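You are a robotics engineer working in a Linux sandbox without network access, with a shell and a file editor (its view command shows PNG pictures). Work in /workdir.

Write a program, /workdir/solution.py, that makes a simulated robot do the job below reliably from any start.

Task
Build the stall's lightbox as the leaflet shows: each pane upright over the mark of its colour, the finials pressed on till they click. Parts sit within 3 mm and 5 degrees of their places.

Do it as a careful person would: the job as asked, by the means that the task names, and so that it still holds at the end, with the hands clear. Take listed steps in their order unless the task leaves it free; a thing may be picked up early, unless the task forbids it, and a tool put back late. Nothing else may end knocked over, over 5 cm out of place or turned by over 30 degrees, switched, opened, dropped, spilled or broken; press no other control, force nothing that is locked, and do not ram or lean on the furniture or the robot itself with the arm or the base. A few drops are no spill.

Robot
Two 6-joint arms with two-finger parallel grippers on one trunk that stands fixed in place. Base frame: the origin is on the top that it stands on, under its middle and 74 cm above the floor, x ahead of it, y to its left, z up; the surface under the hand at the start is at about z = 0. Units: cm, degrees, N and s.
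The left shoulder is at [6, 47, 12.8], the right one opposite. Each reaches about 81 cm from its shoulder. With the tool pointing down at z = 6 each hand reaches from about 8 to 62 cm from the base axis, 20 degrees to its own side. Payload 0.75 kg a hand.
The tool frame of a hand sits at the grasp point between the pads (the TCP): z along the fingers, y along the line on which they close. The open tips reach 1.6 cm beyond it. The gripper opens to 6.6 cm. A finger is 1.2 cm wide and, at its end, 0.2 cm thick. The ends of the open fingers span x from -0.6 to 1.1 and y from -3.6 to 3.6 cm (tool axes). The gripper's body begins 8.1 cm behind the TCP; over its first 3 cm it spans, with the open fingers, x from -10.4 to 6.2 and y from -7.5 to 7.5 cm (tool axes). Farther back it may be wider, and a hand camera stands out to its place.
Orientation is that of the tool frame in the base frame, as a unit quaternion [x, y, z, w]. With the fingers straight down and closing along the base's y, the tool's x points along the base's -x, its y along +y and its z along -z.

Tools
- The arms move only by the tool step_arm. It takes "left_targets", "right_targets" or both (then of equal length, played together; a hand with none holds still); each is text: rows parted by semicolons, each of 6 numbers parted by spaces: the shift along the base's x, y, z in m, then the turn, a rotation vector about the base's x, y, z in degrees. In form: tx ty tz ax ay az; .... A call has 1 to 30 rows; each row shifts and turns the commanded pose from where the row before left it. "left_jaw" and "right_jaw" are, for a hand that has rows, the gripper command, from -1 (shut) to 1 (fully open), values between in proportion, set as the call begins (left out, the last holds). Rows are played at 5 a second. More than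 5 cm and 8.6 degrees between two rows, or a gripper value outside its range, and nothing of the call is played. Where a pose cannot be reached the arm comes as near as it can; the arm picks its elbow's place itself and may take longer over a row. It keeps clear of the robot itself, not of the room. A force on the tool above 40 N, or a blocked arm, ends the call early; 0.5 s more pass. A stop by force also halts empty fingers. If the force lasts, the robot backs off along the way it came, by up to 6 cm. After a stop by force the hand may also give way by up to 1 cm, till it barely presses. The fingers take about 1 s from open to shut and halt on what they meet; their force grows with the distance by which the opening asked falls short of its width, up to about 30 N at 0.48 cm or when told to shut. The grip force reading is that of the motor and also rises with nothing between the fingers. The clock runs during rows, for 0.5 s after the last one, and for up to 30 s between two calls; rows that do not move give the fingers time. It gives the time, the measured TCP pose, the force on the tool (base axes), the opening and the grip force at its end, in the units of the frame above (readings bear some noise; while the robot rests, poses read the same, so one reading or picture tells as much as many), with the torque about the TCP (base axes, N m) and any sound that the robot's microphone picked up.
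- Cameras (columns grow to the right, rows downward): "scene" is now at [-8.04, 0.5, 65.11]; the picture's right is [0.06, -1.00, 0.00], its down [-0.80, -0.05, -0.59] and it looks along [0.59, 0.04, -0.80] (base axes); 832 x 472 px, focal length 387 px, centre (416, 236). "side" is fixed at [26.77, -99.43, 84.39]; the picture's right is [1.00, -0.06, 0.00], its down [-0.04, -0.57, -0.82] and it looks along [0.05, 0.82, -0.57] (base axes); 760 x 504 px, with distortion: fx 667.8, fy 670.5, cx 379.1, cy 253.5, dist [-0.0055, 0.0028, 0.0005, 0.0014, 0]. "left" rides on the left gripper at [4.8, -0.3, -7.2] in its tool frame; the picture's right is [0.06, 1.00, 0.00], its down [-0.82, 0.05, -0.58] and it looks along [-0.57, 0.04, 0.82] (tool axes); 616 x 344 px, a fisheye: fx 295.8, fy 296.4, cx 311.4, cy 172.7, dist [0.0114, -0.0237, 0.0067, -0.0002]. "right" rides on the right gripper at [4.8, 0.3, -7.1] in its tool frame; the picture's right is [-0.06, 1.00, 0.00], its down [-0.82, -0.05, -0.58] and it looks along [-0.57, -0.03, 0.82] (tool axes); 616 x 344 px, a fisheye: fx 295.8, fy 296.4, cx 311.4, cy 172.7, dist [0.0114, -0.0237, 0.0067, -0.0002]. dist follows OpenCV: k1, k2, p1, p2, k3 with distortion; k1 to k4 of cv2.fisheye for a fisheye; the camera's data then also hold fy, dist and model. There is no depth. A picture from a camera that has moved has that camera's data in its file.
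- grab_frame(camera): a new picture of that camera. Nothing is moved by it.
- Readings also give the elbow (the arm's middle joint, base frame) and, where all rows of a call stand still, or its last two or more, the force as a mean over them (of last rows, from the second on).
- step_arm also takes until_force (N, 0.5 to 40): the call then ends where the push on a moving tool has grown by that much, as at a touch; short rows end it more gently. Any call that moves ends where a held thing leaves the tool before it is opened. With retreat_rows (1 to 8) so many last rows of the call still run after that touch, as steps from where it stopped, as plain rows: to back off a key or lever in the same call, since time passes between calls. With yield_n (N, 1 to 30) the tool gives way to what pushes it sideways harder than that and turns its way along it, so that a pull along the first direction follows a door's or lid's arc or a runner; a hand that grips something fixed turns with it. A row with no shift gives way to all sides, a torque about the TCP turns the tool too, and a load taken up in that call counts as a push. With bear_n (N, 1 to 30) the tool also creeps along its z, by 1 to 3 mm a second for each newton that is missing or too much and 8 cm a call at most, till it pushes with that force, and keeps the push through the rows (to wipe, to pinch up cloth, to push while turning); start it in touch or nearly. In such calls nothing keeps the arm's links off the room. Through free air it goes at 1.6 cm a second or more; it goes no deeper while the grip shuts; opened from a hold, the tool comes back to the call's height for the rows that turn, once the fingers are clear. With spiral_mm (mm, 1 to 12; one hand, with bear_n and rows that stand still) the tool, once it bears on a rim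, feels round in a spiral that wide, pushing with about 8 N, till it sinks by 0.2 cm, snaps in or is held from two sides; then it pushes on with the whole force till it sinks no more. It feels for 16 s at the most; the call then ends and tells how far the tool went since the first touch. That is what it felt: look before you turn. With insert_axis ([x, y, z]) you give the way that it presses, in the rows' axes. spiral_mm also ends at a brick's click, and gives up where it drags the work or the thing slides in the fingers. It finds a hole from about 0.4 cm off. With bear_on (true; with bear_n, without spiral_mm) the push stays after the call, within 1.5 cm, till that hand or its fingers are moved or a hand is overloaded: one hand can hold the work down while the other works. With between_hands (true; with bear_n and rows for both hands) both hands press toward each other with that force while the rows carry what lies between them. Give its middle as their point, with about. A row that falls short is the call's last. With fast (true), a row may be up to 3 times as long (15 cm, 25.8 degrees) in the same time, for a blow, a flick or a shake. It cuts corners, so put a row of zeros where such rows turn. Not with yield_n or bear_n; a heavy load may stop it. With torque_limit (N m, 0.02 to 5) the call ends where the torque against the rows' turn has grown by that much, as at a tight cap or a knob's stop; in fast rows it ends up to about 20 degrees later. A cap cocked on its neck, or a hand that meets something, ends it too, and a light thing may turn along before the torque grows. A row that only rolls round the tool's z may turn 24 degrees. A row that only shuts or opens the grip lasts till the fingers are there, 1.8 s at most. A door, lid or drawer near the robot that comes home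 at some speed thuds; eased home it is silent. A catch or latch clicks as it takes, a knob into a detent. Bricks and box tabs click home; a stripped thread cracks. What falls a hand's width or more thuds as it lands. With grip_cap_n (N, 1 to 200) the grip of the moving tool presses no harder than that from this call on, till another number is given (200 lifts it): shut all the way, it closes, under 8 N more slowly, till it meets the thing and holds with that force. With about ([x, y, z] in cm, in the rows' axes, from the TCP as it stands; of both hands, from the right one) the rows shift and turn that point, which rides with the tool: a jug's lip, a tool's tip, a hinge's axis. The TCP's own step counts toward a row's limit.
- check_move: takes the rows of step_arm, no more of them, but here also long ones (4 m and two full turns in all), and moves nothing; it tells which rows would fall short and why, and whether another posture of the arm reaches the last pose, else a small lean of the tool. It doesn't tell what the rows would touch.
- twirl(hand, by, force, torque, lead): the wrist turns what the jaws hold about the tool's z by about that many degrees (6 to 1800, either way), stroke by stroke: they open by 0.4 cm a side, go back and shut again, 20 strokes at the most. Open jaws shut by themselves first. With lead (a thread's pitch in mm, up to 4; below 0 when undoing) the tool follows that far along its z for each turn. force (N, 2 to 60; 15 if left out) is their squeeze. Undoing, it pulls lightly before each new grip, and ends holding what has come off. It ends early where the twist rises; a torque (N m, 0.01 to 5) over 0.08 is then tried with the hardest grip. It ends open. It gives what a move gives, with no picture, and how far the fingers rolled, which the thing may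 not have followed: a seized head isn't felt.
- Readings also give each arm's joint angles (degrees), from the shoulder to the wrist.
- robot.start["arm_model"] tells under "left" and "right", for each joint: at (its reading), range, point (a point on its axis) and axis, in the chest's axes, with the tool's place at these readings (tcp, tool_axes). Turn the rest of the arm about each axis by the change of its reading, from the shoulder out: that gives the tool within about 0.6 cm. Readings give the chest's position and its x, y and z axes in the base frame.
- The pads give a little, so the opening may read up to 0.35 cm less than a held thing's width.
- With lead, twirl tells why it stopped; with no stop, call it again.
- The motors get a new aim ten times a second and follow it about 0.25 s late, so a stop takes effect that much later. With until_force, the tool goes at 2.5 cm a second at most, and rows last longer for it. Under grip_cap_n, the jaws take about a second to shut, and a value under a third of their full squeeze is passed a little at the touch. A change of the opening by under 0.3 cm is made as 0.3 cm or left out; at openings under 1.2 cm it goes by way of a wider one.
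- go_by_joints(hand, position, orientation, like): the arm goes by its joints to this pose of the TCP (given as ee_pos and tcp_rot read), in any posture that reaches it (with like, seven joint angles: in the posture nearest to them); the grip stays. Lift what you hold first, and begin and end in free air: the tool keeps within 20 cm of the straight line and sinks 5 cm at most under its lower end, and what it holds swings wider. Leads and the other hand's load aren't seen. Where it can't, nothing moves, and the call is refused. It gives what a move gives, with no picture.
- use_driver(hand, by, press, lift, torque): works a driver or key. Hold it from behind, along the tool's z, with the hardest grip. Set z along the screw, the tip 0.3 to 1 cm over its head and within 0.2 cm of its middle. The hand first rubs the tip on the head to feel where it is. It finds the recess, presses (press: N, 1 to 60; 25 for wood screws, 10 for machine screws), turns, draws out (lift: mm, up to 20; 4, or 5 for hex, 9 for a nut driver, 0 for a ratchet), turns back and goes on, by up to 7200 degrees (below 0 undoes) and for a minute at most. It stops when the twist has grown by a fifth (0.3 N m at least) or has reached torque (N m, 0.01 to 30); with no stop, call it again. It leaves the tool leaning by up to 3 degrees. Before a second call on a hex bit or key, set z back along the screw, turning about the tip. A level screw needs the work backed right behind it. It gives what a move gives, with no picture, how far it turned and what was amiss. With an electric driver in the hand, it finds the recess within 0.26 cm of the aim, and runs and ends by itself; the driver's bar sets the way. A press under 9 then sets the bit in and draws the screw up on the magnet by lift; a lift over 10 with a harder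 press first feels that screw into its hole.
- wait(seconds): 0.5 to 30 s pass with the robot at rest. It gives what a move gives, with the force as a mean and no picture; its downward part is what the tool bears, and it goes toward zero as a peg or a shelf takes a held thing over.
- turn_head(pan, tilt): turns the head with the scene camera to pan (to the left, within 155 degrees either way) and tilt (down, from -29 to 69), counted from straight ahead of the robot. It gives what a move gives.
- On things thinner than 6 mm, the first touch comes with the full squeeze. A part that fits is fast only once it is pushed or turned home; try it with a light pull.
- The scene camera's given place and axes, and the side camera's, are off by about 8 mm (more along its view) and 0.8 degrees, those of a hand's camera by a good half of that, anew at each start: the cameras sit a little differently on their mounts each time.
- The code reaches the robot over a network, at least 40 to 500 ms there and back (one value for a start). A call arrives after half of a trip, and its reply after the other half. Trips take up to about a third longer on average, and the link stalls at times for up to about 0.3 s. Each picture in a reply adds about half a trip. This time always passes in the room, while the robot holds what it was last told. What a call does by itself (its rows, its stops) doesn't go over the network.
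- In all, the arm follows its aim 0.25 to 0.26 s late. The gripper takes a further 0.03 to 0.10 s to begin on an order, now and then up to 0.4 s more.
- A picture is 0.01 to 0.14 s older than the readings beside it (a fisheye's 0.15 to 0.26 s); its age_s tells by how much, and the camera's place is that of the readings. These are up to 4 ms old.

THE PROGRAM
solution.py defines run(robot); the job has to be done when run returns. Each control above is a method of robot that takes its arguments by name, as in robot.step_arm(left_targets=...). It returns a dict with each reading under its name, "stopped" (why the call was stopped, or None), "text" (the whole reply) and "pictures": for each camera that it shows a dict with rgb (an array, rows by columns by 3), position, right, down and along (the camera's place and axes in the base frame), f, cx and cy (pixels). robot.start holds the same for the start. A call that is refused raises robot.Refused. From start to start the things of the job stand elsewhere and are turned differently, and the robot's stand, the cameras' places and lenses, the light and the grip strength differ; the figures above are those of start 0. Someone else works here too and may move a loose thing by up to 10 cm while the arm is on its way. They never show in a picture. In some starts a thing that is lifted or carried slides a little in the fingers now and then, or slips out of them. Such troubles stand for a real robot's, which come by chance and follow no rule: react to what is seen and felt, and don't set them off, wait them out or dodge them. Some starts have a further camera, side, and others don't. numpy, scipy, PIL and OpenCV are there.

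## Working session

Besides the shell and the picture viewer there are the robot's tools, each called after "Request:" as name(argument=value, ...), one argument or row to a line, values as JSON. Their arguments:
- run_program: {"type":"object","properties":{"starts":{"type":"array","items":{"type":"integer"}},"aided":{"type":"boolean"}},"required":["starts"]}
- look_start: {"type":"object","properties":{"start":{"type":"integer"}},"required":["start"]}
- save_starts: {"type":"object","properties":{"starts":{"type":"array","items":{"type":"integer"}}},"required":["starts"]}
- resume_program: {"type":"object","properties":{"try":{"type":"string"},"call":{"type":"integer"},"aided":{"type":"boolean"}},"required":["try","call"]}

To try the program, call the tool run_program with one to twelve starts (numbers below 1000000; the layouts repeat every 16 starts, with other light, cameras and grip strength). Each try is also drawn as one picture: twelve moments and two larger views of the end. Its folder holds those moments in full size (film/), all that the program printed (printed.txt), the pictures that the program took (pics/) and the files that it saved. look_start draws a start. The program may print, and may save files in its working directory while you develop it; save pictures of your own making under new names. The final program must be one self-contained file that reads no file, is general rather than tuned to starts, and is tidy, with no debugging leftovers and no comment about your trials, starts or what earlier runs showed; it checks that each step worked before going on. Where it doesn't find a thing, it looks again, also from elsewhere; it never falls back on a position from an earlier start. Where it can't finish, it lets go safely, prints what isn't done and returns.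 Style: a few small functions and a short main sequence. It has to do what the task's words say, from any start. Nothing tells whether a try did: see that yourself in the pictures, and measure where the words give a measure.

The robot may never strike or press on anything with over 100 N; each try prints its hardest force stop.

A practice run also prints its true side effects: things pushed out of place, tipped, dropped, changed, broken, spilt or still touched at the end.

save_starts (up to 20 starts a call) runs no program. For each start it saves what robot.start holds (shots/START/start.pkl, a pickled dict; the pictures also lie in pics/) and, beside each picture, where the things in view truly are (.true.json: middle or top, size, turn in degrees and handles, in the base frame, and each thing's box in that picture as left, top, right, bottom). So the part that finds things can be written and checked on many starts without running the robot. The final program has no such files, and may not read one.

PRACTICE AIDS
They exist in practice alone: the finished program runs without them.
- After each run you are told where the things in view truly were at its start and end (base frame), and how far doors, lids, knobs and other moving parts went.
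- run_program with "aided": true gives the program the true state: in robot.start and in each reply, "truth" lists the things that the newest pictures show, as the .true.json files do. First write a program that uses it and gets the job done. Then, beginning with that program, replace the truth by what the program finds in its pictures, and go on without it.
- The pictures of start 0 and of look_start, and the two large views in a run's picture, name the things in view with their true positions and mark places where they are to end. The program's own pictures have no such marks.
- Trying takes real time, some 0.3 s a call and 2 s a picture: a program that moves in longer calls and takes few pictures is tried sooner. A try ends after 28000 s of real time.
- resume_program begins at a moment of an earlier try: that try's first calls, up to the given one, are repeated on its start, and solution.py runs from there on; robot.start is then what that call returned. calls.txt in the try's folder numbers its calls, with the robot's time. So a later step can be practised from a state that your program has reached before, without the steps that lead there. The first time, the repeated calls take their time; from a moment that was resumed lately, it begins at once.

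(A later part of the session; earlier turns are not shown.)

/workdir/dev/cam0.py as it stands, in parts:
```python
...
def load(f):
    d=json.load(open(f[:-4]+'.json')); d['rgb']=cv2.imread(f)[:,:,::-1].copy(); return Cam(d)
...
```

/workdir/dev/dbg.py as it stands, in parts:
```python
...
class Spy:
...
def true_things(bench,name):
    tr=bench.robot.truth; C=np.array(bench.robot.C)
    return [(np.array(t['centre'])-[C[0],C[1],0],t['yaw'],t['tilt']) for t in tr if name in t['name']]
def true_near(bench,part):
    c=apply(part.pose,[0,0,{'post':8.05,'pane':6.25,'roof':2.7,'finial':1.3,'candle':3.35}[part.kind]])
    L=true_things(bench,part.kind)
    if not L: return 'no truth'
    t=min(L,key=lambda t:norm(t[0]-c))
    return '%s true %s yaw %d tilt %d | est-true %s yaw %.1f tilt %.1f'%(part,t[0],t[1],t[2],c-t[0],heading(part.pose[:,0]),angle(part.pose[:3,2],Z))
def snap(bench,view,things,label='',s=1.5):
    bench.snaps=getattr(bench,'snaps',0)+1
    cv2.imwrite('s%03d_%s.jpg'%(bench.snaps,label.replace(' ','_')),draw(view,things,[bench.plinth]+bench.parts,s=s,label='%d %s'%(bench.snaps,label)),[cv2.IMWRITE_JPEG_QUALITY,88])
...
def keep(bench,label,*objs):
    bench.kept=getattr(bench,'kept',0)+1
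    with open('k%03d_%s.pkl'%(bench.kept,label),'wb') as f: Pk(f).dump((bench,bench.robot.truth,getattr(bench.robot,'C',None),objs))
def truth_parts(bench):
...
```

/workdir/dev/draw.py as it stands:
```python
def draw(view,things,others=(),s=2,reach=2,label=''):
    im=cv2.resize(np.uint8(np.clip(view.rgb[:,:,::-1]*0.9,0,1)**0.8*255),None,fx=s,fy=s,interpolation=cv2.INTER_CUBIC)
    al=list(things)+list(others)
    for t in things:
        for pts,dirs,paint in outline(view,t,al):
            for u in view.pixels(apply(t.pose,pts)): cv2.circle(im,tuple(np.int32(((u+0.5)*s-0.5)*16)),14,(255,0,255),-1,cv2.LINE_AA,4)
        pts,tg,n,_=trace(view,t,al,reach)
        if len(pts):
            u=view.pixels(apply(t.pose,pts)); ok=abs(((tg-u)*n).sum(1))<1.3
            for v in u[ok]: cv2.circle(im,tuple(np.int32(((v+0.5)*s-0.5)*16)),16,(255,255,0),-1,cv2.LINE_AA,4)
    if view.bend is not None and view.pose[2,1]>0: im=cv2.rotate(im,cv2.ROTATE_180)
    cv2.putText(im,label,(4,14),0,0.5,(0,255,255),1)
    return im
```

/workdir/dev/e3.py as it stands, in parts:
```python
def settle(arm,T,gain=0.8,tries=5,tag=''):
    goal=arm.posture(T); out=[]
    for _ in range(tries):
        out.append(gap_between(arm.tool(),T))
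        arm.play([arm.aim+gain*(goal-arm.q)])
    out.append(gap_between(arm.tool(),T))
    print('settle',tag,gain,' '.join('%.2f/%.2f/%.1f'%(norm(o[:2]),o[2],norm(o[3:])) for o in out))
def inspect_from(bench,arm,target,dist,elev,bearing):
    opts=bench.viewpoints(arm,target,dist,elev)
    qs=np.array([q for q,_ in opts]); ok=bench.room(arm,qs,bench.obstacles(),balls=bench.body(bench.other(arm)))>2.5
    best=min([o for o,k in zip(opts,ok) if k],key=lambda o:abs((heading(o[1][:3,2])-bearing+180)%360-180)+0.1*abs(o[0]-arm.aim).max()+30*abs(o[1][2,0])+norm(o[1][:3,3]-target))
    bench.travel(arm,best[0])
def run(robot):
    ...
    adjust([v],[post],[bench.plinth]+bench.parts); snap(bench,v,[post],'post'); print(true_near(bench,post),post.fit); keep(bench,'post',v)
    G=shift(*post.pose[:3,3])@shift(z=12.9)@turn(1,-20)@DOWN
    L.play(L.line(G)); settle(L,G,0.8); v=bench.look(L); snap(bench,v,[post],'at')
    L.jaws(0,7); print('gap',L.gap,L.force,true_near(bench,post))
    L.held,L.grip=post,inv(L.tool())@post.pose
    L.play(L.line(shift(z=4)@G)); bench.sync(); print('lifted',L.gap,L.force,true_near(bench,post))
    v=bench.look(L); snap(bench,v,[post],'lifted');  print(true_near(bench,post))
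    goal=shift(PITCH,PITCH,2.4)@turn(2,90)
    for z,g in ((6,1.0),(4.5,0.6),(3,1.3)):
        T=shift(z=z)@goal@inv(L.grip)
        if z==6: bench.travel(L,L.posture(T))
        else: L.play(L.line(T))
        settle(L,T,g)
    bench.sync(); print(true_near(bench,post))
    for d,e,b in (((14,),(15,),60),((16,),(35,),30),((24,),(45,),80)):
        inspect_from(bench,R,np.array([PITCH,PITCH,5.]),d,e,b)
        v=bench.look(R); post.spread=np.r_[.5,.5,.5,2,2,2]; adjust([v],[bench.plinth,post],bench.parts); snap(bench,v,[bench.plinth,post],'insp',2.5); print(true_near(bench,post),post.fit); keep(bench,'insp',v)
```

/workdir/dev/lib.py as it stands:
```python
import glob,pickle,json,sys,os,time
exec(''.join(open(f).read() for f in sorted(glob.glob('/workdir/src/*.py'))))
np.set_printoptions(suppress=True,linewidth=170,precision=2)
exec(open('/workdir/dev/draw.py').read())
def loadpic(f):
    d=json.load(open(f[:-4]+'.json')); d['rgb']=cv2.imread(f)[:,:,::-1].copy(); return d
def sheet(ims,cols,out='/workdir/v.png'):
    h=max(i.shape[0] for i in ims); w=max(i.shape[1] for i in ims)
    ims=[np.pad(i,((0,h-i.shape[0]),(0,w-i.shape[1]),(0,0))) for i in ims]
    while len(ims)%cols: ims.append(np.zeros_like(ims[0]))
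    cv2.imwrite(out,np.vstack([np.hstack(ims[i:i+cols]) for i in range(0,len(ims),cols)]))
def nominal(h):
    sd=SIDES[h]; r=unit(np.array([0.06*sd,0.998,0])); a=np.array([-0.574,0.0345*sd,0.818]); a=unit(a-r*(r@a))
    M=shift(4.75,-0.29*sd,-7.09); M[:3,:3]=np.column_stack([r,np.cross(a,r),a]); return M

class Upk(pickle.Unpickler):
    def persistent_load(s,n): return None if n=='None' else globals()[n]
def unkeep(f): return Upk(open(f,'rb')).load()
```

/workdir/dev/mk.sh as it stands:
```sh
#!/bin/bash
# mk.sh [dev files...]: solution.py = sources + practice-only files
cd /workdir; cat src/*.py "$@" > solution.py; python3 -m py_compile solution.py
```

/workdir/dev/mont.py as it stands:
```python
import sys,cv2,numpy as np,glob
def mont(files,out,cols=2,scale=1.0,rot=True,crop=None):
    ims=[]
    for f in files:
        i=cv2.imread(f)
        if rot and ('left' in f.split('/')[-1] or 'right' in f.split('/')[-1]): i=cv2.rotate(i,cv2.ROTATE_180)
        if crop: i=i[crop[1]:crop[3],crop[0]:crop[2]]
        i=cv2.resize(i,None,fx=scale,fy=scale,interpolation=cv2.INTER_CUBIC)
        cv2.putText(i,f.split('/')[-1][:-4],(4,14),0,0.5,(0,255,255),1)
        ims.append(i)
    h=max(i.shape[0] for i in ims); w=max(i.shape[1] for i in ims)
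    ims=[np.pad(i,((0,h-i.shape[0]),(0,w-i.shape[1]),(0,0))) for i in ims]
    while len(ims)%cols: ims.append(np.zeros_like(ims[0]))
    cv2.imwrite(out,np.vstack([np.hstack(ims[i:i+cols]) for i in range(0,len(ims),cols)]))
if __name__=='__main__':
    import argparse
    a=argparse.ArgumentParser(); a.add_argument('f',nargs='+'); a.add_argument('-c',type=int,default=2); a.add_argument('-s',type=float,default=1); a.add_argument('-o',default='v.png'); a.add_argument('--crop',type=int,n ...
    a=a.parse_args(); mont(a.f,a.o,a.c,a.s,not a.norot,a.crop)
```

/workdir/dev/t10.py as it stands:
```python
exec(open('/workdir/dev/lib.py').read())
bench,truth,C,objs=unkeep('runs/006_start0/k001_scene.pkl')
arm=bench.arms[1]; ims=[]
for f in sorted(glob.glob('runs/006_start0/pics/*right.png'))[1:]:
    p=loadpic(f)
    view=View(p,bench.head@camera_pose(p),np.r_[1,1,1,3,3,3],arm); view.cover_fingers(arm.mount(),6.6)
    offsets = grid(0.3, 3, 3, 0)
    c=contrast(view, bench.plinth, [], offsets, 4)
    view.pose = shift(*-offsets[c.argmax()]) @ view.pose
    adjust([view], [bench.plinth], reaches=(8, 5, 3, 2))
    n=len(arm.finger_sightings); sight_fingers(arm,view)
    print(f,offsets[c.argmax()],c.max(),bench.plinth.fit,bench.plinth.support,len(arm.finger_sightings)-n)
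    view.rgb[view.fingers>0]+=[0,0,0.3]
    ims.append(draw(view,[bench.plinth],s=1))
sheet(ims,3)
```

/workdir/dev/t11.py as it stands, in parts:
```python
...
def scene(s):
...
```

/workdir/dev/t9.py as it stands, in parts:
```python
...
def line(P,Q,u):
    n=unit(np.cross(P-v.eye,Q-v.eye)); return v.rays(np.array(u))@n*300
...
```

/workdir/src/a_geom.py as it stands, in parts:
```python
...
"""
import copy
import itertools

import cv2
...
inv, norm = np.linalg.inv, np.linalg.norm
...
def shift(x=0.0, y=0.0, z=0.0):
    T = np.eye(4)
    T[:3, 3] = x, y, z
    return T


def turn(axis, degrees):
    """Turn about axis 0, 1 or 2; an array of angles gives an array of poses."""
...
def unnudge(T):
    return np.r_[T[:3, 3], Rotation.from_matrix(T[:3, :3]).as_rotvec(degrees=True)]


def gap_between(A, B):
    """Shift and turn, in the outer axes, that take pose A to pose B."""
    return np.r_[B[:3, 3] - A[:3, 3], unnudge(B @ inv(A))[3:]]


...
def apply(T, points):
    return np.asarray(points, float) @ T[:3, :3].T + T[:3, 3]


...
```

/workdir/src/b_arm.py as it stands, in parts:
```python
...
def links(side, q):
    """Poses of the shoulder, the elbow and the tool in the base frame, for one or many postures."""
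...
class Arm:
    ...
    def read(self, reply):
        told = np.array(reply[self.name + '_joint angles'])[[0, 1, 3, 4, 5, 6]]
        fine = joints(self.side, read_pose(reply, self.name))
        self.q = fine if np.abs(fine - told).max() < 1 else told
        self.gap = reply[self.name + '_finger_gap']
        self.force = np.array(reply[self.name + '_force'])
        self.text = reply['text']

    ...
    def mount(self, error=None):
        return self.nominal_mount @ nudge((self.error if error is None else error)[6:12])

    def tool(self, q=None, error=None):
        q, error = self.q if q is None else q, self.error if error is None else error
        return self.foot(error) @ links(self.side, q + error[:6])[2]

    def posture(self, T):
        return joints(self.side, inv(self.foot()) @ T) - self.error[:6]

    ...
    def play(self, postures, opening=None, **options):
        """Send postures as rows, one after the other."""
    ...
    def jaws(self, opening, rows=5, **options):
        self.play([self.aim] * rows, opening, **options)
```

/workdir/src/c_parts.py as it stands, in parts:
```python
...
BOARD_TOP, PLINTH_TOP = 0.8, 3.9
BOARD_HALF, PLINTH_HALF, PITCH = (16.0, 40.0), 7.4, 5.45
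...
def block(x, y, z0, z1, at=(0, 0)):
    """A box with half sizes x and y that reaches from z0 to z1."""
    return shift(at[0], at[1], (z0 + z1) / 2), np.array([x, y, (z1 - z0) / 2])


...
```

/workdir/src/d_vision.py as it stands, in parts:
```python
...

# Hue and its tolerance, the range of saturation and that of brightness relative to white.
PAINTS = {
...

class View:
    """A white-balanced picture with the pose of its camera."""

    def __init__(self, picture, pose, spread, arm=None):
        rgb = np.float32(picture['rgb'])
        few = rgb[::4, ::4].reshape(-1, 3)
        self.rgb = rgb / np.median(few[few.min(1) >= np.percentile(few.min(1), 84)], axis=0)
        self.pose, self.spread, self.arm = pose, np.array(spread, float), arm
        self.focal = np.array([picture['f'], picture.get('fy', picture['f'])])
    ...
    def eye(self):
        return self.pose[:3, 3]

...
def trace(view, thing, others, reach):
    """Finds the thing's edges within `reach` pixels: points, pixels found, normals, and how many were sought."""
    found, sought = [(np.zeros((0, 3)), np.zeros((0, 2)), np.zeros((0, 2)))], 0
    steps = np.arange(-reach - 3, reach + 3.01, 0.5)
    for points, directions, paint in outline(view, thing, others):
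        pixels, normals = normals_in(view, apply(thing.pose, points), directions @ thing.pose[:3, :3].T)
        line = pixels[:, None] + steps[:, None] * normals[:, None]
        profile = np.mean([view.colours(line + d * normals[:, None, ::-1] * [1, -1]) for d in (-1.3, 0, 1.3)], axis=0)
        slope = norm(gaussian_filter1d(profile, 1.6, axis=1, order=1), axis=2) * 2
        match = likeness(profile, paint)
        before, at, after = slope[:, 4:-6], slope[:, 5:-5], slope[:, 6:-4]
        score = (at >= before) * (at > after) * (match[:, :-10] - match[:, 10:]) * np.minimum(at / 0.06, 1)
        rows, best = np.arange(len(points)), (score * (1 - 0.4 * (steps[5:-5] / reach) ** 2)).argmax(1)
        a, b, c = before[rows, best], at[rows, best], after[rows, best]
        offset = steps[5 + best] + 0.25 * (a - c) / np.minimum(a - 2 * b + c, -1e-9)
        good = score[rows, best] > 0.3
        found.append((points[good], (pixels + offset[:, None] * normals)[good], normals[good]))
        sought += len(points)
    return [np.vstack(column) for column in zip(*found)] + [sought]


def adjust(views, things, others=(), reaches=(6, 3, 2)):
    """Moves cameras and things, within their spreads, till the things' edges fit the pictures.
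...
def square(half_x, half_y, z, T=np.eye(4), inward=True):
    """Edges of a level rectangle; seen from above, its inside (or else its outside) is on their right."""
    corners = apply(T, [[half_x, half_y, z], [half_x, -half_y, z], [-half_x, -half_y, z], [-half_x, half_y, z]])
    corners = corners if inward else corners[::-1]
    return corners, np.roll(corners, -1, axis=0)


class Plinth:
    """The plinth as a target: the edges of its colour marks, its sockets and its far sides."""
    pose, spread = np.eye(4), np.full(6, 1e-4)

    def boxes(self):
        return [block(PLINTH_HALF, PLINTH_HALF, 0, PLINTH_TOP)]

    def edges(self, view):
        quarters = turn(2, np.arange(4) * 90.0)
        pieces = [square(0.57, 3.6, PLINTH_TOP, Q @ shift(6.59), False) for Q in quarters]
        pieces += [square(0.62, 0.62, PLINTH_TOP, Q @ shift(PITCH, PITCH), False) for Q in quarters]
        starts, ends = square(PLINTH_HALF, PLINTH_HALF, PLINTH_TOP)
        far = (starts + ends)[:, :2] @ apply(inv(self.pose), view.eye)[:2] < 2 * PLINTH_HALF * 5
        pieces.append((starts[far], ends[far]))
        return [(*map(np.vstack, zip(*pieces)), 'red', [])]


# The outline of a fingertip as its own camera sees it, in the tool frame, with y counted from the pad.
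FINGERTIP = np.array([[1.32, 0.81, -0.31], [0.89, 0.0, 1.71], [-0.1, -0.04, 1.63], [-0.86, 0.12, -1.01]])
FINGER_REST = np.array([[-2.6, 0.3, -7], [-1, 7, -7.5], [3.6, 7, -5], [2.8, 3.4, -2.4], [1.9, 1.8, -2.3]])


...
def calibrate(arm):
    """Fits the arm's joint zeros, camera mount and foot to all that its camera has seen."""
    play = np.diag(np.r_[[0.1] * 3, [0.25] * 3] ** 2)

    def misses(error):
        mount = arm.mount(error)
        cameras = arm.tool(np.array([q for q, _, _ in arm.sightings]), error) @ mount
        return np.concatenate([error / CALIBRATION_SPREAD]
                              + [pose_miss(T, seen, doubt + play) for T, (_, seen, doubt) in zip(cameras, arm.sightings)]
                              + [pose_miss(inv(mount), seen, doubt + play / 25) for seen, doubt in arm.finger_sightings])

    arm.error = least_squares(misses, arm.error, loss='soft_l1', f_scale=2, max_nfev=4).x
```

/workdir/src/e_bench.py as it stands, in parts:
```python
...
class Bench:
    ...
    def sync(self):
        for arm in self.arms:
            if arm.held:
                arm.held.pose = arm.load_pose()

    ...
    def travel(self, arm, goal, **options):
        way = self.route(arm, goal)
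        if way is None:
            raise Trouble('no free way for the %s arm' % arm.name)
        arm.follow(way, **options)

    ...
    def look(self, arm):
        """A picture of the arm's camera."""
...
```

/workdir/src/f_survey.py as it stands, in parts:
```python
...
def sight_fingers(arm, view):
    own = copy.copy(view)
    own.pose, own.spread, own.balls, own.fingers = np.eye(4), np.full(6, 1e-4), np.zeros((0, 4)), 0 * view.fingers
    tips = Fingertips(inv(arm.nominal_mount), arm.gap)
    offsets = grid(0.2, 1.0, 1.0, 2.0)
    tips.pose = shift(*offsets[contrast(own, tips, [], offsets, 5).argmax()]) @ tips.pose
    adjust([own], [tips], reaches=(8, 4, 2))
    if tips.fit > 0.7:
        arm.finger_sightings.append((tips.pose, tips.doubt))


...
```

View /workdir/v.png

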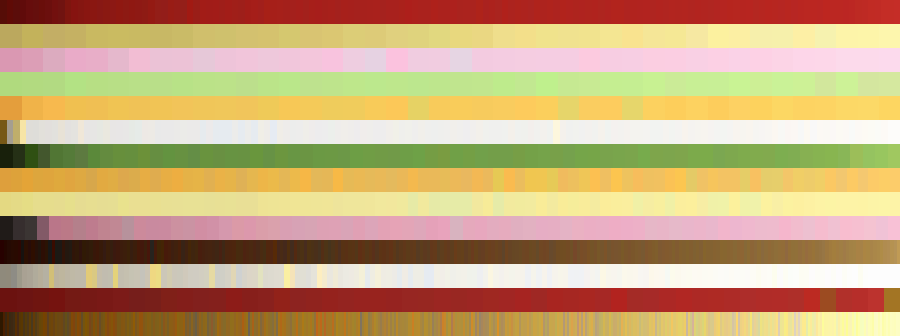

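```bash
cd /workdir; python3 - <<'E'
s=open('src/d_vision.py').read()
a=s.index('# Hue and its'); b=s.index('class View')
s=s[:a]+'''# How far a colour may stray from a paint, and the paint's shades from shadow to gloss, relative to white.
PAINTS = {
    'red': (0.24, [(0.42, 0.05, 0.05), (0.82, 0.17, 0.15), (0.82, 0.4, 0.36)]),
    'brass': (0.2, [(0.3, 0.19, 0.04), (0.8, 0.57, 0.12), (1.1, 0.98, 0.45)]),
    'wax': (0.2, [(0.66, 0.62, 0.52), (1.14, 1.12, 1.06)]),
    'wood': (0.12, [(0.06, 0.025, 0.015), (0.2, 0.09, 0.05), (0.42, 0.25, 0.17)]),
    'black': (0.15, [(0, 0, 0), (0.25, 0.25, 0.25)]),
    'pink': (0.15, [(0.5, 0.3, 0.38), (0.95, 0.62, 0.75), (1.09, 0.87, 0.95)]),
    'yellow': (0.18, [(0.58, 0.53, 0.23), (0.95, 0.88, 0.47), (1.1, 1.06, 0.72)]),
    'orange': (0.18, [(0.58, 0.36, 0.09), (0.97, 0.7, 0.24), (1.12, 0.92, 0.44)]),
    'green': (0.2, [(0.26, 0.4, 0.15), (0.55, 0.76, 0.33), (0.86, 1.03, 0.64)]),
}


@functools.cache
def paint_table(paint):
    tolerance, shades = PAINTS[paint]
    colours = np.indices((64, 64, 64)).reshape(3, -1).T / 50
    shades = np.linspace(shades[:-1], shades[1:], 12).reshape(-1, 3)
    dim = np.eye(3) - 0.4 / 3
    stray = cdist(colours @ dim, shades @ dim).min(1)
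    return np.float32(np.clip(1.15 - stray / tolerance, 0, 1)).reshape(64, 64, 64)


def likeness(rgb, paint):
    """How well white-balanced colours match a paint, from 0 to 1."""
    cell = np.clip(rgb * 50 + 0.5, 0, 63).astype(int)
    return paint_table(paint)[cell[..., 0], cell[..., 1], cell[..., 2]]


'''+s[b:]
s=s.replace('''        score = (at >= before) * (at > after) * (match[:, :-10] - match[:, 10:]) * np.minimum(at / 0.06, 1)''',
'''        step = np.maximum(match[:, :-10], match[:, 2:-8]) - np.minimum(match[:, 8:-2], match[:, 10:])
        score = (at >= before) * (at > after) * step * np.minimum(at / 0.06, 1)''')
a=s.index('class Plinth'); b=s.index('# The outline of a fingertip')
s=s[:a]+'''class Plinth:
    """The plinth as a target: the edges of its colour marks, its sockets and its far corners."""
    pose, spread = np.eye(4), np.full(6, 1e-4)

    def boxes(self):
        return [block(PLINTH_HALF, PLINTH_HALF, 0, PLINTH_TOP)]

    def edges(self, view):
        pieces = []
        for Q in turn(2, np.arange(4) * 90.0):
            far = apply(inv(self.pose @ Q), view.eye)[0] < 5
            starts, ends = square(0.57, 3.6, PLINTH_TOP, Q @ shift(6.59), False)
            pieces += [(starts[[0, 1, 3]], ends[[0, 1, 3]]) if far else (starts, ends),
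                       square(0.62, 0.62, PLINTH_TOP, Q @ shift(PITCH, PITCH), False)]
            if far:
                rim = apply(Q, [[PLINTH_HALF, y, PLINTH_TOP] for y in (PLINTH_HALF, 4, -4, -PLINTH_HALF)])
                pieces.append((rim[::2], rim[1::2]))
        return [(*map(np.vstack, zip(*pieces)), 'red', [])]


'''+s[b:]
open('src/d_vision.py','w').write(s)
s=open('src/a_geom.py').read()
s=s.replace('import copy\n','import copy\nimport functools\n')
open('src/a_geom.py','w').write(s)
E
python3 dev/t10.py; python3 - <<'E'
exec(open('/workdir/dev/t11.py').read().split("if __name__")[0])
for s in range(16):
    try: b,v=scene(s); print(s,round(b.plinth.fit,2),b.plinth.support,end=' | ')
    except Exception as e: print(s,e)
E
```

```text
runs/006_start0/pics/008_right.png [ 0.3 -2.4  0. ] 0.5867361309817167 0.9657142857142857 169.0 1
runs/006_start0/pics/011_right.png [-0.3 -1.8  0. ] 0.49205125461366006 0.8135593220338984 144.0 1
runs/006_start0/pics/013_right.png [ 0.9 -0.9  0. ] 0.8158892513569229 0.9468085106382979 178.0 1
runs/006_start0/pics/016_right.png [ 0.9 -0.3  0. ] 0.401252497018647 0.968609865470852 216.0 1
runs/006_start0/pics/018_right.png [1.2 0.  0. ] 0.4440982729837986 0.935672514619883 160.0 1
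runs/006_start0/pics/021_right.png [ 1.5 -1.2  0. ] 0.5904371513454948 0.9813084112149533 210.0 1
runs/006_start0/pics/023_right.png [ 1.5 -2.4  0. ] 0.5368081977503801 0.9482758620689655 165.0 1
runs/006_start0/pics/026_right.png [1.8 0.6 0. ] 0.5089069713187908 0.9824561403508771 168.0 1
0 0.82 72.0 | 1 0.82 54.0 | 2 0.8 55.0 | 3 0.78 53.0 | 4 0.9 63.0 | 5 0.92 85.0 | 6 0.73 49.0 | 7 0.85 56.0 | 8 0.81 56.0 | 9 0.94 84.0 | 10 0.79 50.0 | 11 0.88 72.0 | 12 0.79 55.0 | 13 0.76 50.0 | 14 0.86 60.0 | 15 0.79 55.0 | 
```

View /workdir/v.png

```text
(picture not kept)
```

```bash
cd /workdir; sed -i 's/(0.82, 0.4, 0.36)\]/(0.82, 0.48, 0.44)]/' src/d_vision.py; grep -n "'red': (" src/d_vision.py; dev/mk.sh dev/draw.py dev/dbg.py dev/e3.py; ls runs
```

```text
7:    'red': (0.24, [(0.42, 0.05, 0.05), (0.82, 0.17, 0.15), (0.82, 0.48, 0.44)]),
002_start13
003_start0
004_start0
004_start5
005_start0
006_start0
```

Request:
run_program(
  starts=[0],
  aided=true,
)

```text
start 0: the program crashed; ended at 84 s after 52 calls; force stops 0; side effects: sl post3 is still touched; picture: runs/007_start0/film.png
truly, at the start (base frame, cm): green lightbox pane middle [46.5, -30.5, 7.1], turned -90.0 degrees; orange lightbox pane middle [35.0, -30.5, 7.1], turned -90.0 degrees; yellow lightbox pane middle [35.0, -17.0, 7.1], turned -90.0 degrees; pink lightbox pane middle [46.5, -17.0, 7.1], turned -90.0 degrees; grooved post middle [45.3, 35.0, 9.0], turned -180.0 degrees; grooved post middle [45.3, 29.0, 9.0], turned 90.0 degrees; grooved post middle [45.3, 23.0, 9.0], turned -180.0 degrees; grooved post middle [45.3, 17.0, 9.0], turned 90.0 degrees; battery candle middle [24.9, -13.4, 4.2], turned -102.0 degrees; lightbox roof middle [32.4, 33.0, 3.5], turned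 78.0 degrees; brass finial middle [30.4, -8.9, 1.6], turned 132.0 degrees; brass finial middle [22.4, 9.6, 1.6], turned 58.0 degrees; brass finial middle [28.8, -21.8, 1.6], turned 16.0 degrees; brass finial middle [30.0, -27.1, 1.6], turned -136.0 degrees; lightbox plinth middle [36.8, 2.0, 2.8], turned -90.0 degrees; lightbox board middle [36.8, 2.0, 1.5], turned -90.0 degrees
truly, at the end (base frame, cm): green lightbox pane middle [46.5, -30.5, 7.1], turned -90.0 degrees; orange lightbox pane middle [35.0, -30.5, 7.1], turned -90.0 degrees; yellow lightbox pane middle [35.0, -17.0, 7.1], turned -90.0 degrees; pink lightbox pane middle [46.5, -17.0, 7.1], turned -90.0 degrees; grooved post middle [45.3, 35.0, 9.0], turned -180.0 degrees; grooved post middle [45.3, 29.0, 9.0], turned 90.0 degrees; grooved post middle [45.3, 23.0, 9.0], turned -180.0 degrees; grooved post middle [42.1, 7.4, 13.5], turned 90.0 degrees; battery candle middle [24.9, -13.4, 4.2], turned -102.0 degrees; lightbox roof middle [32.4, 33.0, 3.5], turned 78.0 degrees; brass finial middle [30.4, -8.9, 1.6], turned 132.0 degrees; brass finial middle [22.4, 9.6, 1.6], turned 58.0 degrees; brass finial middle [28.8, -21.8, 1.6], turned 16.0 degrees; brass finial middle [30.0, -27.1, 1.6], turned -136.0 degrees; lightbox plinth middle [36.8, 2.0, 2.8], turned -90.0 degrees; lightbox board middle [36.8, 2.0, 1.5], turned -90.0 degrees
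, 2.0, 2.8]
right [-0.08 -0.18 -0.15  1.81 -0.05  0.44  0.22 -0.14  1.13  0.35  0.49  0.07 -0.18 -0.2   0.21  0.5   0.62 -0.13] 4 4
    [38.6  14.71 78.37 34.97 78.72 39.98] [ 0.31  0.    0.17  1.39  0.72 -0.  ]
    [ 35.29   5.09 100.34  50.62  53.73  97.85] [ 0.38 -0.11  0.13  1.14  0.81 -0.24]
    [ 54.36  17.15  67.15  12.94  74.33 107.02] [ 0.04 -0.07 -0.11  0.11  0.93  0.28]
    [66.72 40.45 37.63 -8.07 98.58 61.6 ] [ 0.28 -0.23 -0.22  0.07  1.28  0.27]
left [-0.47 -0.15  0.26  1.35 -0.85  0.41  0.44 -0.18 -0.6   0.05 -0.17  0.66 -0.48  0.35 -0.01 -0.17 -0.08  0.63] 4 4
    [33.9   9.02 86.39 35.59 78.53 35.61] [ 0.11 -0.05  0.02 -0.32  0.2   0.04]
    [35.23 26.69 56.27 34.62 92.29 96.21] [-0.    0.09 -0.1  -0.24  0.2  -0.  ]
    [ 56.54   9.87  77.54   5.33  69.41 125.21] [-0.06  0.07 -0.04  0.09 -0.48  0.18]
    [65.5  35.08 47.21 -9.13 96.6  77.25] [-0.04  0.04  0.02  0.06 -0.07 -0.13]
post true [ 8.5 15.   9. ] yaw 90 tilt 0 | est-true [ 0.23 -0.01 -0.07] yaw 90.2 tilt 0.7 0.9130434782608695
settle  0.8 0.33/-0.40/1.0 0.06/-0.05/0.5 0.19/0.23/0.6 0.25/0.30/0.6 0.21/0.16/0.5 0.13/0.12/0.3
gap 1.7 [-0.9  1.2  0. ] post true [ 8.5 15.   9. ] yaw 90 tilt 0 | est-true [ 0.23 -0.01 -0.07] yaw 90.2 tilt 0.7
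lifted 1.7 [ 0.4  0.1 -1.1] post true [ 8.2 15.2 11.6] yaw 90 tilt 1 | est-true [ 0.22 -0.   -0.03] yaw 90.0 tilt 0.8
post true [ 8.2 15.2 11.6] yaw 90 tilt 1 | est-true [ 0.22 -0.   -0.03] yaw 90.0 tilt 0.8
settle  1.0 0.25/0.19/0.7 0.06/-0.05/0.1 0.06/0.07/0.3 0.10/-0.02/0.3 0.32/0.28/0.4 0.16/0.50/0.2
settle  0.6 0.21/0.78/0.9 0.12/0.86/1.3 0.10/0.36/0.5 0.12/0.12/0.2 0.04/0.11/0.1 0.06/0.01/0.2
settle  1.3 0.12/0.24/0.5 0.13/0.31/0.2 0.13/0.33/0.6 0.11/0.23/0.6 0.11/-0.01/0.4 0.09/-0.02/0.2
post true [ 5.3  5.4 13.5] yaw 90 tilt 0 | est-true [ 0.21 -0.04 -0.03] yaw 90.0 tilt 0.2
Traceback (most recent call last):
  File "solution.py", line 917, in run
    inspect_from(bench,R,np.array([PITCH,PITCH,5.]),d,e,b)
    ~~~~~~~~~~~~^^^^^^^^^^^^^^^^^^^^^^^^^^^^^^^^^^^^^^^^^^
  File "solution.py", line 884, in inspect_from
    best=min([o for o,k in zip(opts,ok) if k],key=lambda o:abs((heading(o[1][:3,2])-bearing+180)%360-180)+0.1*abs(o[0]-arm.aim).max()+30*abs(o[1][2,0])+norm(o[1][:3,3]-target))
ValueError: min() iterable argument is empty
```

```bash
cd /workdir; ls runs/007_start0; cat > dev/t12.py <<'E'
exec(open('/workdir/dev/lib.py').read())
bench,truth,C,objs=unkeep('runs/007_start0/k002_cal.pkl')
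for a in bench.arms:
    for seen,d in a.finger_sightings: print('finger',unnudge(inv(a.nominal_mount)@inv(seen)),np.sqrt(np.diag(d)))
    for q,seen,d in a.sightings: print('sd',np.sqrt(np.diag(d)), gap_between(a.base@links(a.side,q)[2]@a.nominal_mount,seen))
    for i in range(4):
        t=time.time();calibrate(a); print(a.error,time.time()-t)
    for q,seen,_ in a.sightings: print('   ',q,gap_between(a.tool(q)@a.mount(),seen))
E
python3 dev/t12.py; python3 dev/mont.py runs/007_start0/s00[234]*.jpg -c 2 -s 1
```

```text
calls.txt
film
film.png
k001_scene.pkl
k002_cal.pkl
k003_post.pkl
pics
printed.txt
s001_scene.jpg
s002_post.jpg
s003_at.jpg
s004_lifted.jpg
solution.py
finger [ 0.42 -0.18 -0.61  0.09 -0.05  0.68] [0.01 0.01 0.02 0.36 0.36 0.1 ]
finger [ 0.4  -0.18 -0.6   0.11  0.01  0.7 ] [0.01 0.01 0.02 0.36 0.36 0.1 ]
finger [ 0.42 -0.17 -0.6   0.13 -0.06  0.69] [0.01 0.01 0.02 0.36 0.36 0.1 ]
finger [ 0.44 -0.18 -0.61  0.07 -0.16  0.66] [0.01 0.01 0.02 0.37 0.39 0.1 ]
sd [0.16 0.09 0.1  0.22 0.29 0.13] [-0.85  0.81  0.41 -1.71  0.31  1.48]
sd [0.23 0.19 0.09 0.37 0.41 0.11] [-0.77  0.7   0.77 -1.9   0.53  1.09]
sd [0.16 0.21 0.08 0.39 0.32 0.1 ] [-1.    0.24  0.55 -1.38  0.3   0.99]
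sd [0.05 0.1  0.05 0.23 0.15 0.1 ] [-1.01  0.49  0.38 -1.07  0.87  0.48]
[-0.47 -0.15  0.26  1.35 -0.85  0.41  0.44 -0.18 -0.6   0.05 -0.17  0.66 -0.48  0.35 -0.01 -0.17 -0.08  0.63] 0.043988704681396484
[-0.47 -0.15  0.26  1.35 -0.85  0.41  0.44 -0.18 -0.6   0.05 -0.17  0.66 -0.48  0.35 -0.01 -0.17 -0.08  0.63] 0.02772068977355957
[-0.47 -0.15  0.26  1.35 -0.85  0.41  0.44 -0.18 -0.6   0.05 -0.17  0.66 -0.48  0.35 -0.01 -0.17 -0.08  0.63] 0.04235363006591797
[-0.47 -0.15  0.26  1.35 -0.85  0.41  0.44 -0.18 -0.6   0.05 -0.17  0.66 -0.48  0.35 -0.01 -0.17 -0.08  0.63] 0.016761064529418945
    [33.9   9.02 86.39 35.59 78.53 35.61] [ 0.11 -0.05  0.02 -0.32  0.2   0.04]
    [35.23 26.69 56.27 34.62 92.29 96.21] [-0.    0.09 -0.1  -0.24  0.2  -0.  ]
    [ 56.54   9.87  77.54   5.33  69.41 125.21] [-0.06  0.07 -0.04  0.09 -0.48  0.18]
    [65.5  35.08 47.21 -9.13 96.6  77.25] [-0.04  0.04  0.02  0.06 -0.07 -0.13]
finger [ 0.22 -0.17  1.28  0.09  0.47  0.12] [0.01 0.01 0.01 0.32 0.3  0.08]
finger [ 0.22 -0.19  1.28  0.    0.49  0.09] [0.01 0.01 0.01 0.29 0.29 0.07]
finger [ 0.23 -0.19  1.28 -0.05  0.44  0.06] [0.01 0.01 0.01 0.29 0.29 0.07]
finger [ 0.19 -0.19  1.27 -0.07  0.63  0.01] [0.01 0.01 0.01 0.29 0.29 0.07]
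sd [0.16 0.09 0.09 0.21 0.3  0.12] [ 0.63  0.47 -0.02  3.99  2.54 -0.48]
sd [0.17 0.1  0.11 0.25 0.31 0.13] [ 0.8  -0.06 -0.29  3.6   2.01 -1.46]
sd [0.19 0.2  0.09 0.38 0.37 0.11] [ 0.49 -0.27 -0.43  2.51  2.7  -0.04]
sd [0.05 0.09 0.04 0.22 0.14 0.08] [ 0.72 -0.23 -0.49  2.1   3.71  0.28]
[-0.09 -0.18 -0.15  1.82 -0.05  0.44  0.22 -0.13  1.28  0.35  0.49  0.07 -0.17 -0.21  0.22  0.5   0.63 -0.12] 0.028858661651611328
[-0.74 -0.41  0.01  4.03  0.6   0.03  0.21 -0.18  1.28 -0.01  0.5   0.07  0.27 -0.24 -0.02  0.2   0.12  0.07] 0.05730938911437988
[-0.72 -0.45  0.06  4.01  0.58  0.11  0.22 -0.18  1.28 -0.01  0.5   0.07  0.31 -0.23 -0.02  0.2   0.05  0.12] 0.059274911880493164
[-0.72 -0.45  0.06  4.01  0.58  0.11  0.22 -0.18  1.28 -0.01  0.5   0.07  0.31 -0.23 -0.02  0.2   0.05  0.12] 0.05552053451538086
    [38.6  14.71 78.37 34.97 78.72 39.98] [ 0.08  0.01 -0.03  0.2   0.08  0.03]
    [ 35.29   5.09 100.34  50.62  53.73  97.85] [-0.01 -0.05 -0.06  0.11  0.11  0.02]
    [ 54.36  17.15  67.15  12.94  74.33 107.02] [-0.11  0.03 -0.   -0.15 -0.24  0.05]
    [66.72 40.45 37.63 -8.07 98.58 61.6 ] [ 0.02 -0.02  0.01  0.02  0.02 -0.08]
```

View /workdir/v.png

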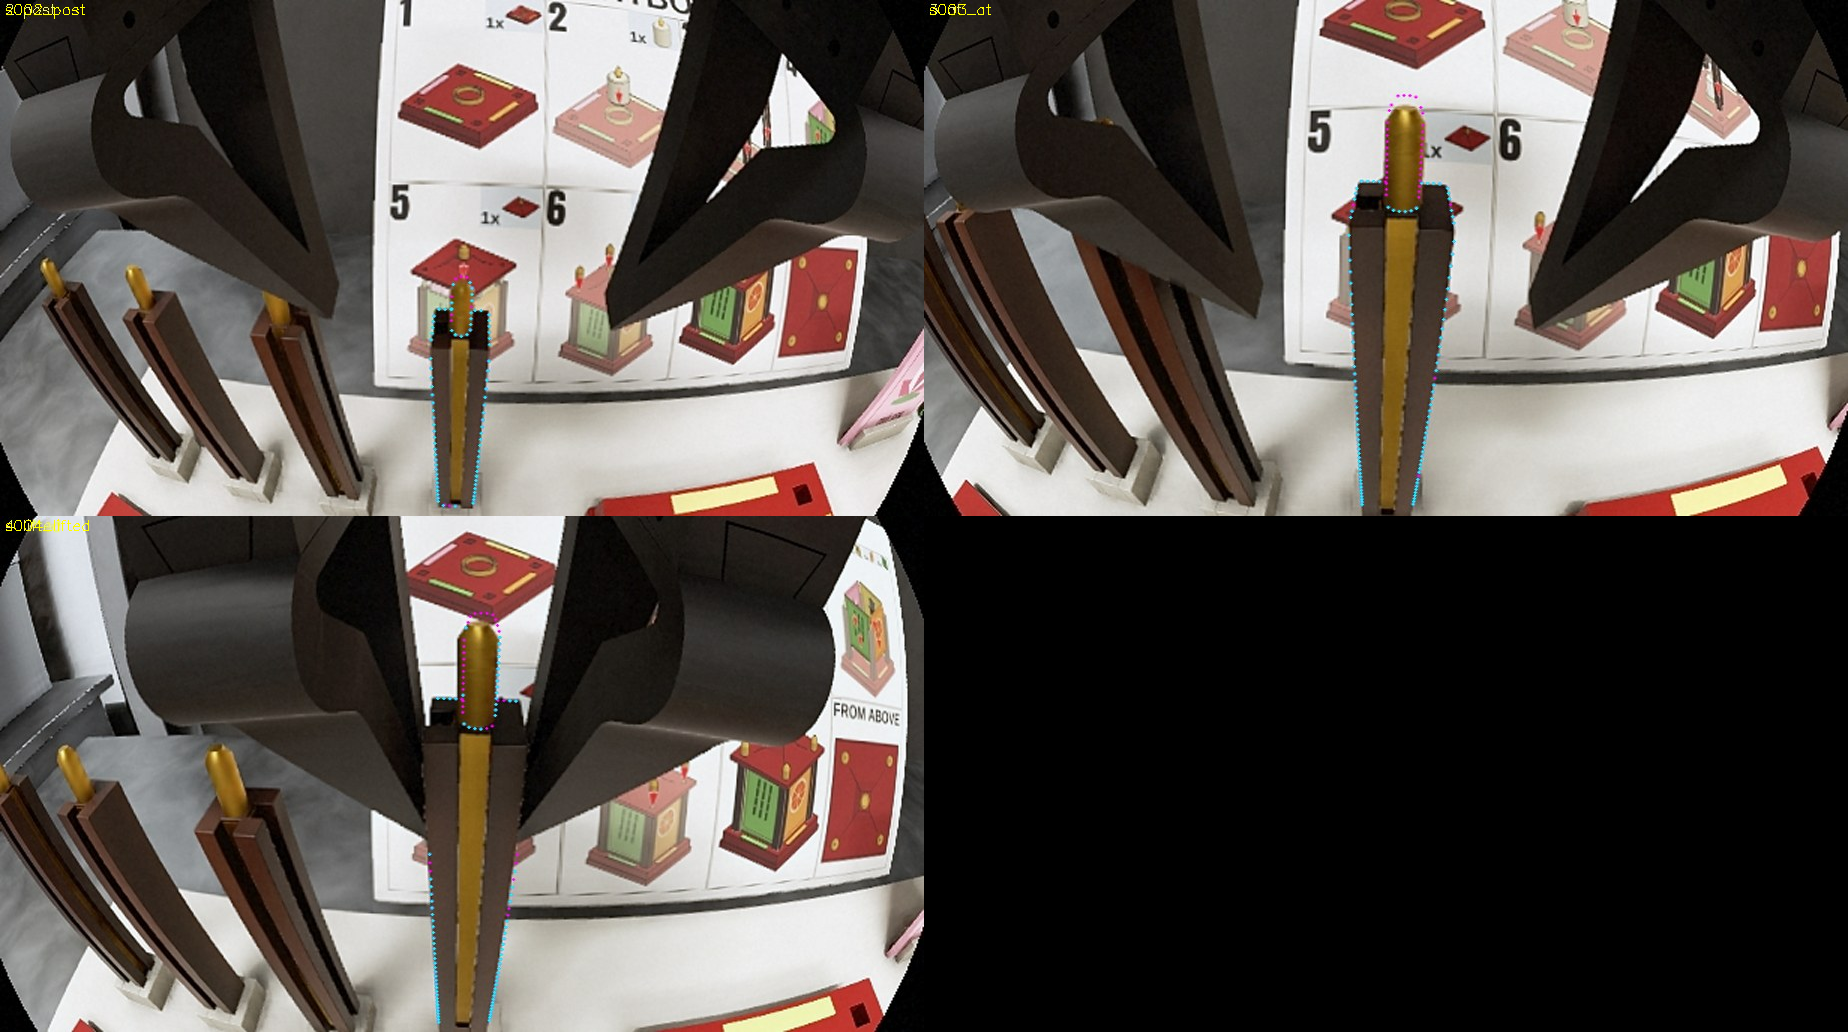

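```bash
cd /workdir; sed -i 's/max_nfev=4/max_nfev=25/' src/d_vision.py
python3 - <<'E'
s=open('src/f_survey.py').read()
s=s.replace("arm.finger_sightings.append((tips.pose, tips.doubt))","arm.finger_sightings = [(tips.pose, tips.doubt)]")
open('src/f_survey.py','w').write(s)
s=open('dev/dbg.py').read()
s=s.replace("'k%03d_%s.pkl'%(bench.kept,label)","'k%03d_%s_c%d.pkl'%(bench.kept,label,bench.robot.n)")
s+='''class Upk(pickle.Unpickler):
    def persistent_load(s,n): return None if n=='None' else globals()[n]
def resume(robot,path):
    bench,truth,C,objs=Upk(open(path,'rb')).load()
    spy=Spy(robot); spy.C=C; spy.truth=spy.truth or truth; spy.n=int(path.split('_c')[-1][:-4]); bench.robot=spy
    for a in bench.arms: a.robot=spy
    return bench,objs
def tru(bench,part):
    c=apply(part.pose,[0,0,{'post':8.05,'pane':6.25,'roof':2.7,'finial':1.3,'candle':3.35}[part.kind]])
    return min(true_things(bench,part.kind),key=lambda t:norm(t[0]-c))
'''
open('dev/dbg.py','w').write(s)
s=open('dev/e3.py').read()
a=s.index("    for z,g in ((6"); 
s=s[:a]+'''    T=shift(z=3)@goal@inv(L.grip); bench.travel(L,L.posture(T)); settle(L,T,0.6); bench.sync(); print(true_near(bench,post))
    for d,e,b in (((14,18,22,26),(20,25,30,35),60),((14,18,22,26),(20,25,30,35),0)):
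        try: inspect_from(bench,R,np.array([PITCH,PITCH,6.]),d,e,b)
        except Exception as x: print(x); continue
        v=bench.look(R); post.spread=np.r_[.5,.5,.5,2,2,2]; adjust([v],[bench.plinth,post],bench.parts); snap(bench,v,[bench.plinth,post],'insp',2.5); print(true_near(bench,post),post.fit); keep(bench,'insp',v)
    bench.sync(); bias=np.r_[(tru(bench,post)[0]-apply(post.pose,[0,0,8.05]))[:2],0]; print('bias',bias)
    for off in ((0,0),(0.15,0),(0.3,0),(0,0.15),(0,0.3),(0,-0.45),(0,0)):
        T=shift(*(np.r_[off,0]-bias))@shift(z=2.0)@goal@inv(L.grip)
        L.play(L.line(shift(z=1)@T,0.5,L.aim-L.q)); L.play(L.line(T,0.3,L.aim-L.q)); settle(L,T,0.6,4)
        print('off',off,tru(bench,post),L.force)
        lead=L.aim-L.q
        for z in (-1,-2,-3):
            L.play(L.line(shift(z=z)@T,0.25,lead)); bench.sync(); print('   ',z,gap_between(T,L.tool()),tru(bench,post),L.force)
        if off==(0,0): v=bench.look(R); snap(bench,v,[bench.plinth,post],'in',2.5)
        last=L.tool()
    L.play([L.q]); L.jaws(4,6); print('released',tru(bench,post)); L.held=None
    L.play(L.line(L.tool()@shift(z=-6))); print('away',tru(bench,post))
    v=bench.look(R); adjust([v],[bench.plinth,post],bench.parts); snap(bench,v,[bench.plinth,post],'end',2.5); print(true_near(bench,post),post.fit); keep(bench,'end',v)
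'''
open('dev/e3.py','w').write(s)
E
dev/mk.sh dev/draw.py dev/dbg.py dev/e3.py
```

```text
(no output)
```

Request:
run_program(
  starts=[0],
  aided=true,
)

```text
start 0: the program ran to its end; ended at 188 s after 113 calls; force stops 0; side effects: none; picture: runs/008_start0/film.png
truly, at the start (base frame, cm): green lightbox pane middle [46.5, -30.5, 7.1], turned -90.0 degrees; orange lightbox pane middle [35.0, -30.5, 7.1], turned -90.0 degrees; yellow lightbox pane middle [35.0, -17.0, 7.1], turned -90.0 degrees; pink lightbox pane middle [46.5, -17.0, 7.1], turned -90.0 degrees; grooved post middle [45.3, 35.0, 9.0], turned -180.0 degrees; grooved post middle [45.3, 29.0, 9.0], turned 90.0 degrees; grooved post middle [45.3, 23.0, 9.0], turned -180.0 degrees; grooved post middle [45.3, 17.0, 9.0], turned 90.0 degrees; battery candle middle [24.9, -13.4, 4.2], turned -102.0 degrees; lightbox roof middle [32.4, 33.0, 3.5], turned 78.0 degrees; brass finial middle [30.4, -8.9, 1.6], turned 132.0 degrees; brass finial middle [22.4, 9.6, 1.6], turned 58.0 degrees; brass finial middle [28.8, -21.8, 1.6], turned 16.0 degrees; brass finial middle [30.0, -27.1, 1.6], turned -136.0 degrees; lightbox plinth middle [36.8, 2.0, 2.8], turned -90.0 degrees; lightbox board middle [36.8, 2.0, 1.5], turned -90.0 degrees
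truly, at the end (base frame, cm): green lightbox pane middle [46.5, -30.5, 7.1], turned -90.0 degrees; orange lightbox pane middle [35.0, -30.5, 7.1], turned -90.0 degrees; yellow lightbox pane middle [35.0, -17.0, 7.1], turned -90.0 degrees; pink lightbox pane middle [46.5, -17.0, 7.1], turned -90.0 degrees; grooved post middle [45.3, 35.0, 9.0], turned -180.0 degrees; grooved post middle [45.3, 29.0, 9.0], turned 90.0 degrees; grooved post middle [45.3, 23.0, 9.0], turned -180.0 degrees; grooved post middle [49.2, 2.2, 1.7], turned 30.0 degrees; battery candle middle [24.9, -13.4, 4.2], turned -102.0 degrees; lightbox roof middle [32.4, 33.0, 3.5], turned 78.0 degrees; brass finial middle [30.4, -8.9, 1.6], turned 132.0 degrees; brass finial middle [22.4, 9.6, 1.6], turned 58.0 degrees; brass finial middle [28.8, -21.8, 1.6], turned 16.0 degrees; brass finial middle [30.0, -27.1, 1.6], turned -136.0 degrees; lightbox plinth middle [36.8, 2.0, 2.8], turned -90.0 degrees; lightbox board middle [36.8, 2.0, 1.5], turned -90.0 degrees
-0.12] (array([ 5.8,  5.4, 11.8]), 90.0, 1) [ 0.1 -0.6 11.6]
settle  0.6 0.09/0.16/0.5 0.18/0.10/0.3 0.24/0.08/0.2 0.22/0.12/0.2 0.13/0.32/0.1
off (0.3, 0) (array([ 5.8,  5.5, 12.2]), 90.0, 1) [ 1.1 -2.6  0.8]
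    -1 [ 0.    0.03 -0.7   0.29  0.13 -0.31] (array([ 5.7,  5.6, 11.9]), 90.0, 1) [ 2.1 -3.1  3.1]
    -2 [ 0.05  0.04 -0.7  -0.33 -0.46 -0.75] (array([ 5.8,  5.6, 11.9]), 89.0, 1) [ 0.2 -0.7  7.4]
    -3 [ 0.18  0.03 -0.69 -1.12 -1.38 -0.86] (array([ 5.8,  5.6, 11.9]), 89.0, 0) [-0.9 -0.1 12.5]
settle  0.6 0.08/0.62/0.9 0.20/0.55/0.5 0.08/0.55/0.9 0.24/-0.09/0.7 0.08/-0.02/0.3
off (0, 0.15) (array([ 5.4,  5.5, 12.6]), 90.0, 1) [ 0.8 -0.7 -0.6]
    -1 [ 0.01 -0.09 -0.52 -0.21 -0.33 -0.04] (array([ 5.4,  5.5, 12. ]), 90.0, 2) [ 2.4 -2.5 -0.3]
    -2 [-0.06 -0.   -1.54 -0.24 -0.19  0.12] (array([ 5.3,  5.6, 11. ]), 90.0, 1) [ 2.1 -2.6  0.4]
    -3 [-0.08 -0.   -2.18 -0.46 -0.43  0.12] (array([ 5.4,  5.6, 10.4]), 90.0, 1) [ 0.9 -1.8  1. ]
settle  0.6 0.33/-0.39/0.8 0.24/-0.36/0.6 0.12/-0.23/0.1 0.13/-0.12/0.3 0.11/0.35/0.3
off (0, 0.3) (array([ 5.4,  5.9, 12.2]), 90.0, 2) [ 2.3 -2.5  0.9]
    -1 [ 0.11  0.07 -0.7  -0.11 -0.2  -0.01] (array([ 5.5,  5.9, 11.9]), 90.0, 1) [ 0.7 -2.8  5.1]
    -2 [ 0.17  0.06 -0.69 -0.88 -1.03 -0.23] (array([ 5.6,  5.8, 11.9]), 90.0, 1) [ 0.3 -0.2  7.4]
    -3 [ 0.3   0.06 -0.7  -1.66 -1.96 -0.34] (array([ 5.7,  5.8, 11.9]), 90.0, 0) [-0.8  0.3 12.4]
settle  0.6 0.12/0.72/0.9 0.15/0.71/1.0 0.19/0.33/0.5 0.15/0.06/0.5 0.14/0.04/0.5
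off (0, -0.45) (array([ 5.3,  4.9, 12.5]), 90.0, 0) [ 2.6 -3.5 -0.4]
    -1 [-0.11 -0.04 -0.72 -0.23 -0.18  0.07] (array([ 5.2,  5. , 11.9]), 90.0, 0) [ 2.2 -2.9  1.9]
    -2 [-0.06 -0.01 -0.72 -1.04 -0.9   0.07] (array([ 5.3,  5. , 11.9]), 90.0, 0) [ 1.1 -2.   6.9]
    -3 [ 0.05  0.   -0.73 -1.77 -1.71  0.31] (array([ 5.4,  5. , 11.9]), 90.0, 1) [ 0.3 -0.4 11.1]
settle  0.6 0.07/0.01/0.5 0.27/-0.06/0.3 0.22/0.22/0.4 0.17/0.44/0.4 0.15/0.52/0.5
off (0, 0) (array([ 5.4,  5.7, 12.1]), 90.0, 2) [ 3.  -2.9 -0.3]
    -1 [ 0.11  0.15 -0.74  0.18 -0.08  0.37] (array([ 5.3,  5.7, 11.9]), 91.0, 2) [ 2.2 -2.3  1.7]
    -2 [ 0.03  0.21 -0.72 -0.61 -0.66  0.27] (array([ 5.3,  5.7, 11.9]), 90.0, 1) [ 0.1 -1.7  5.9]
    -3 [ 0.27  0.12 -0.75 -1.28 -1.72  0.17] (array([ 5.5,  5.7, 11.9]), 90.0, 2) [-0.3 -0.1 11.5]
released (array([12.4,  0.2,  1.7]), 30.0, 90)
away (array([12.4,  0.2,  1.7]), 30.0, 90)
post true [12.4  0.2  1.7] yaw 30 tilt 90 | est-true [-6.26  5.22 10.2 ] yaw 90.3 tilt 2.2 0.04225352112676056
```

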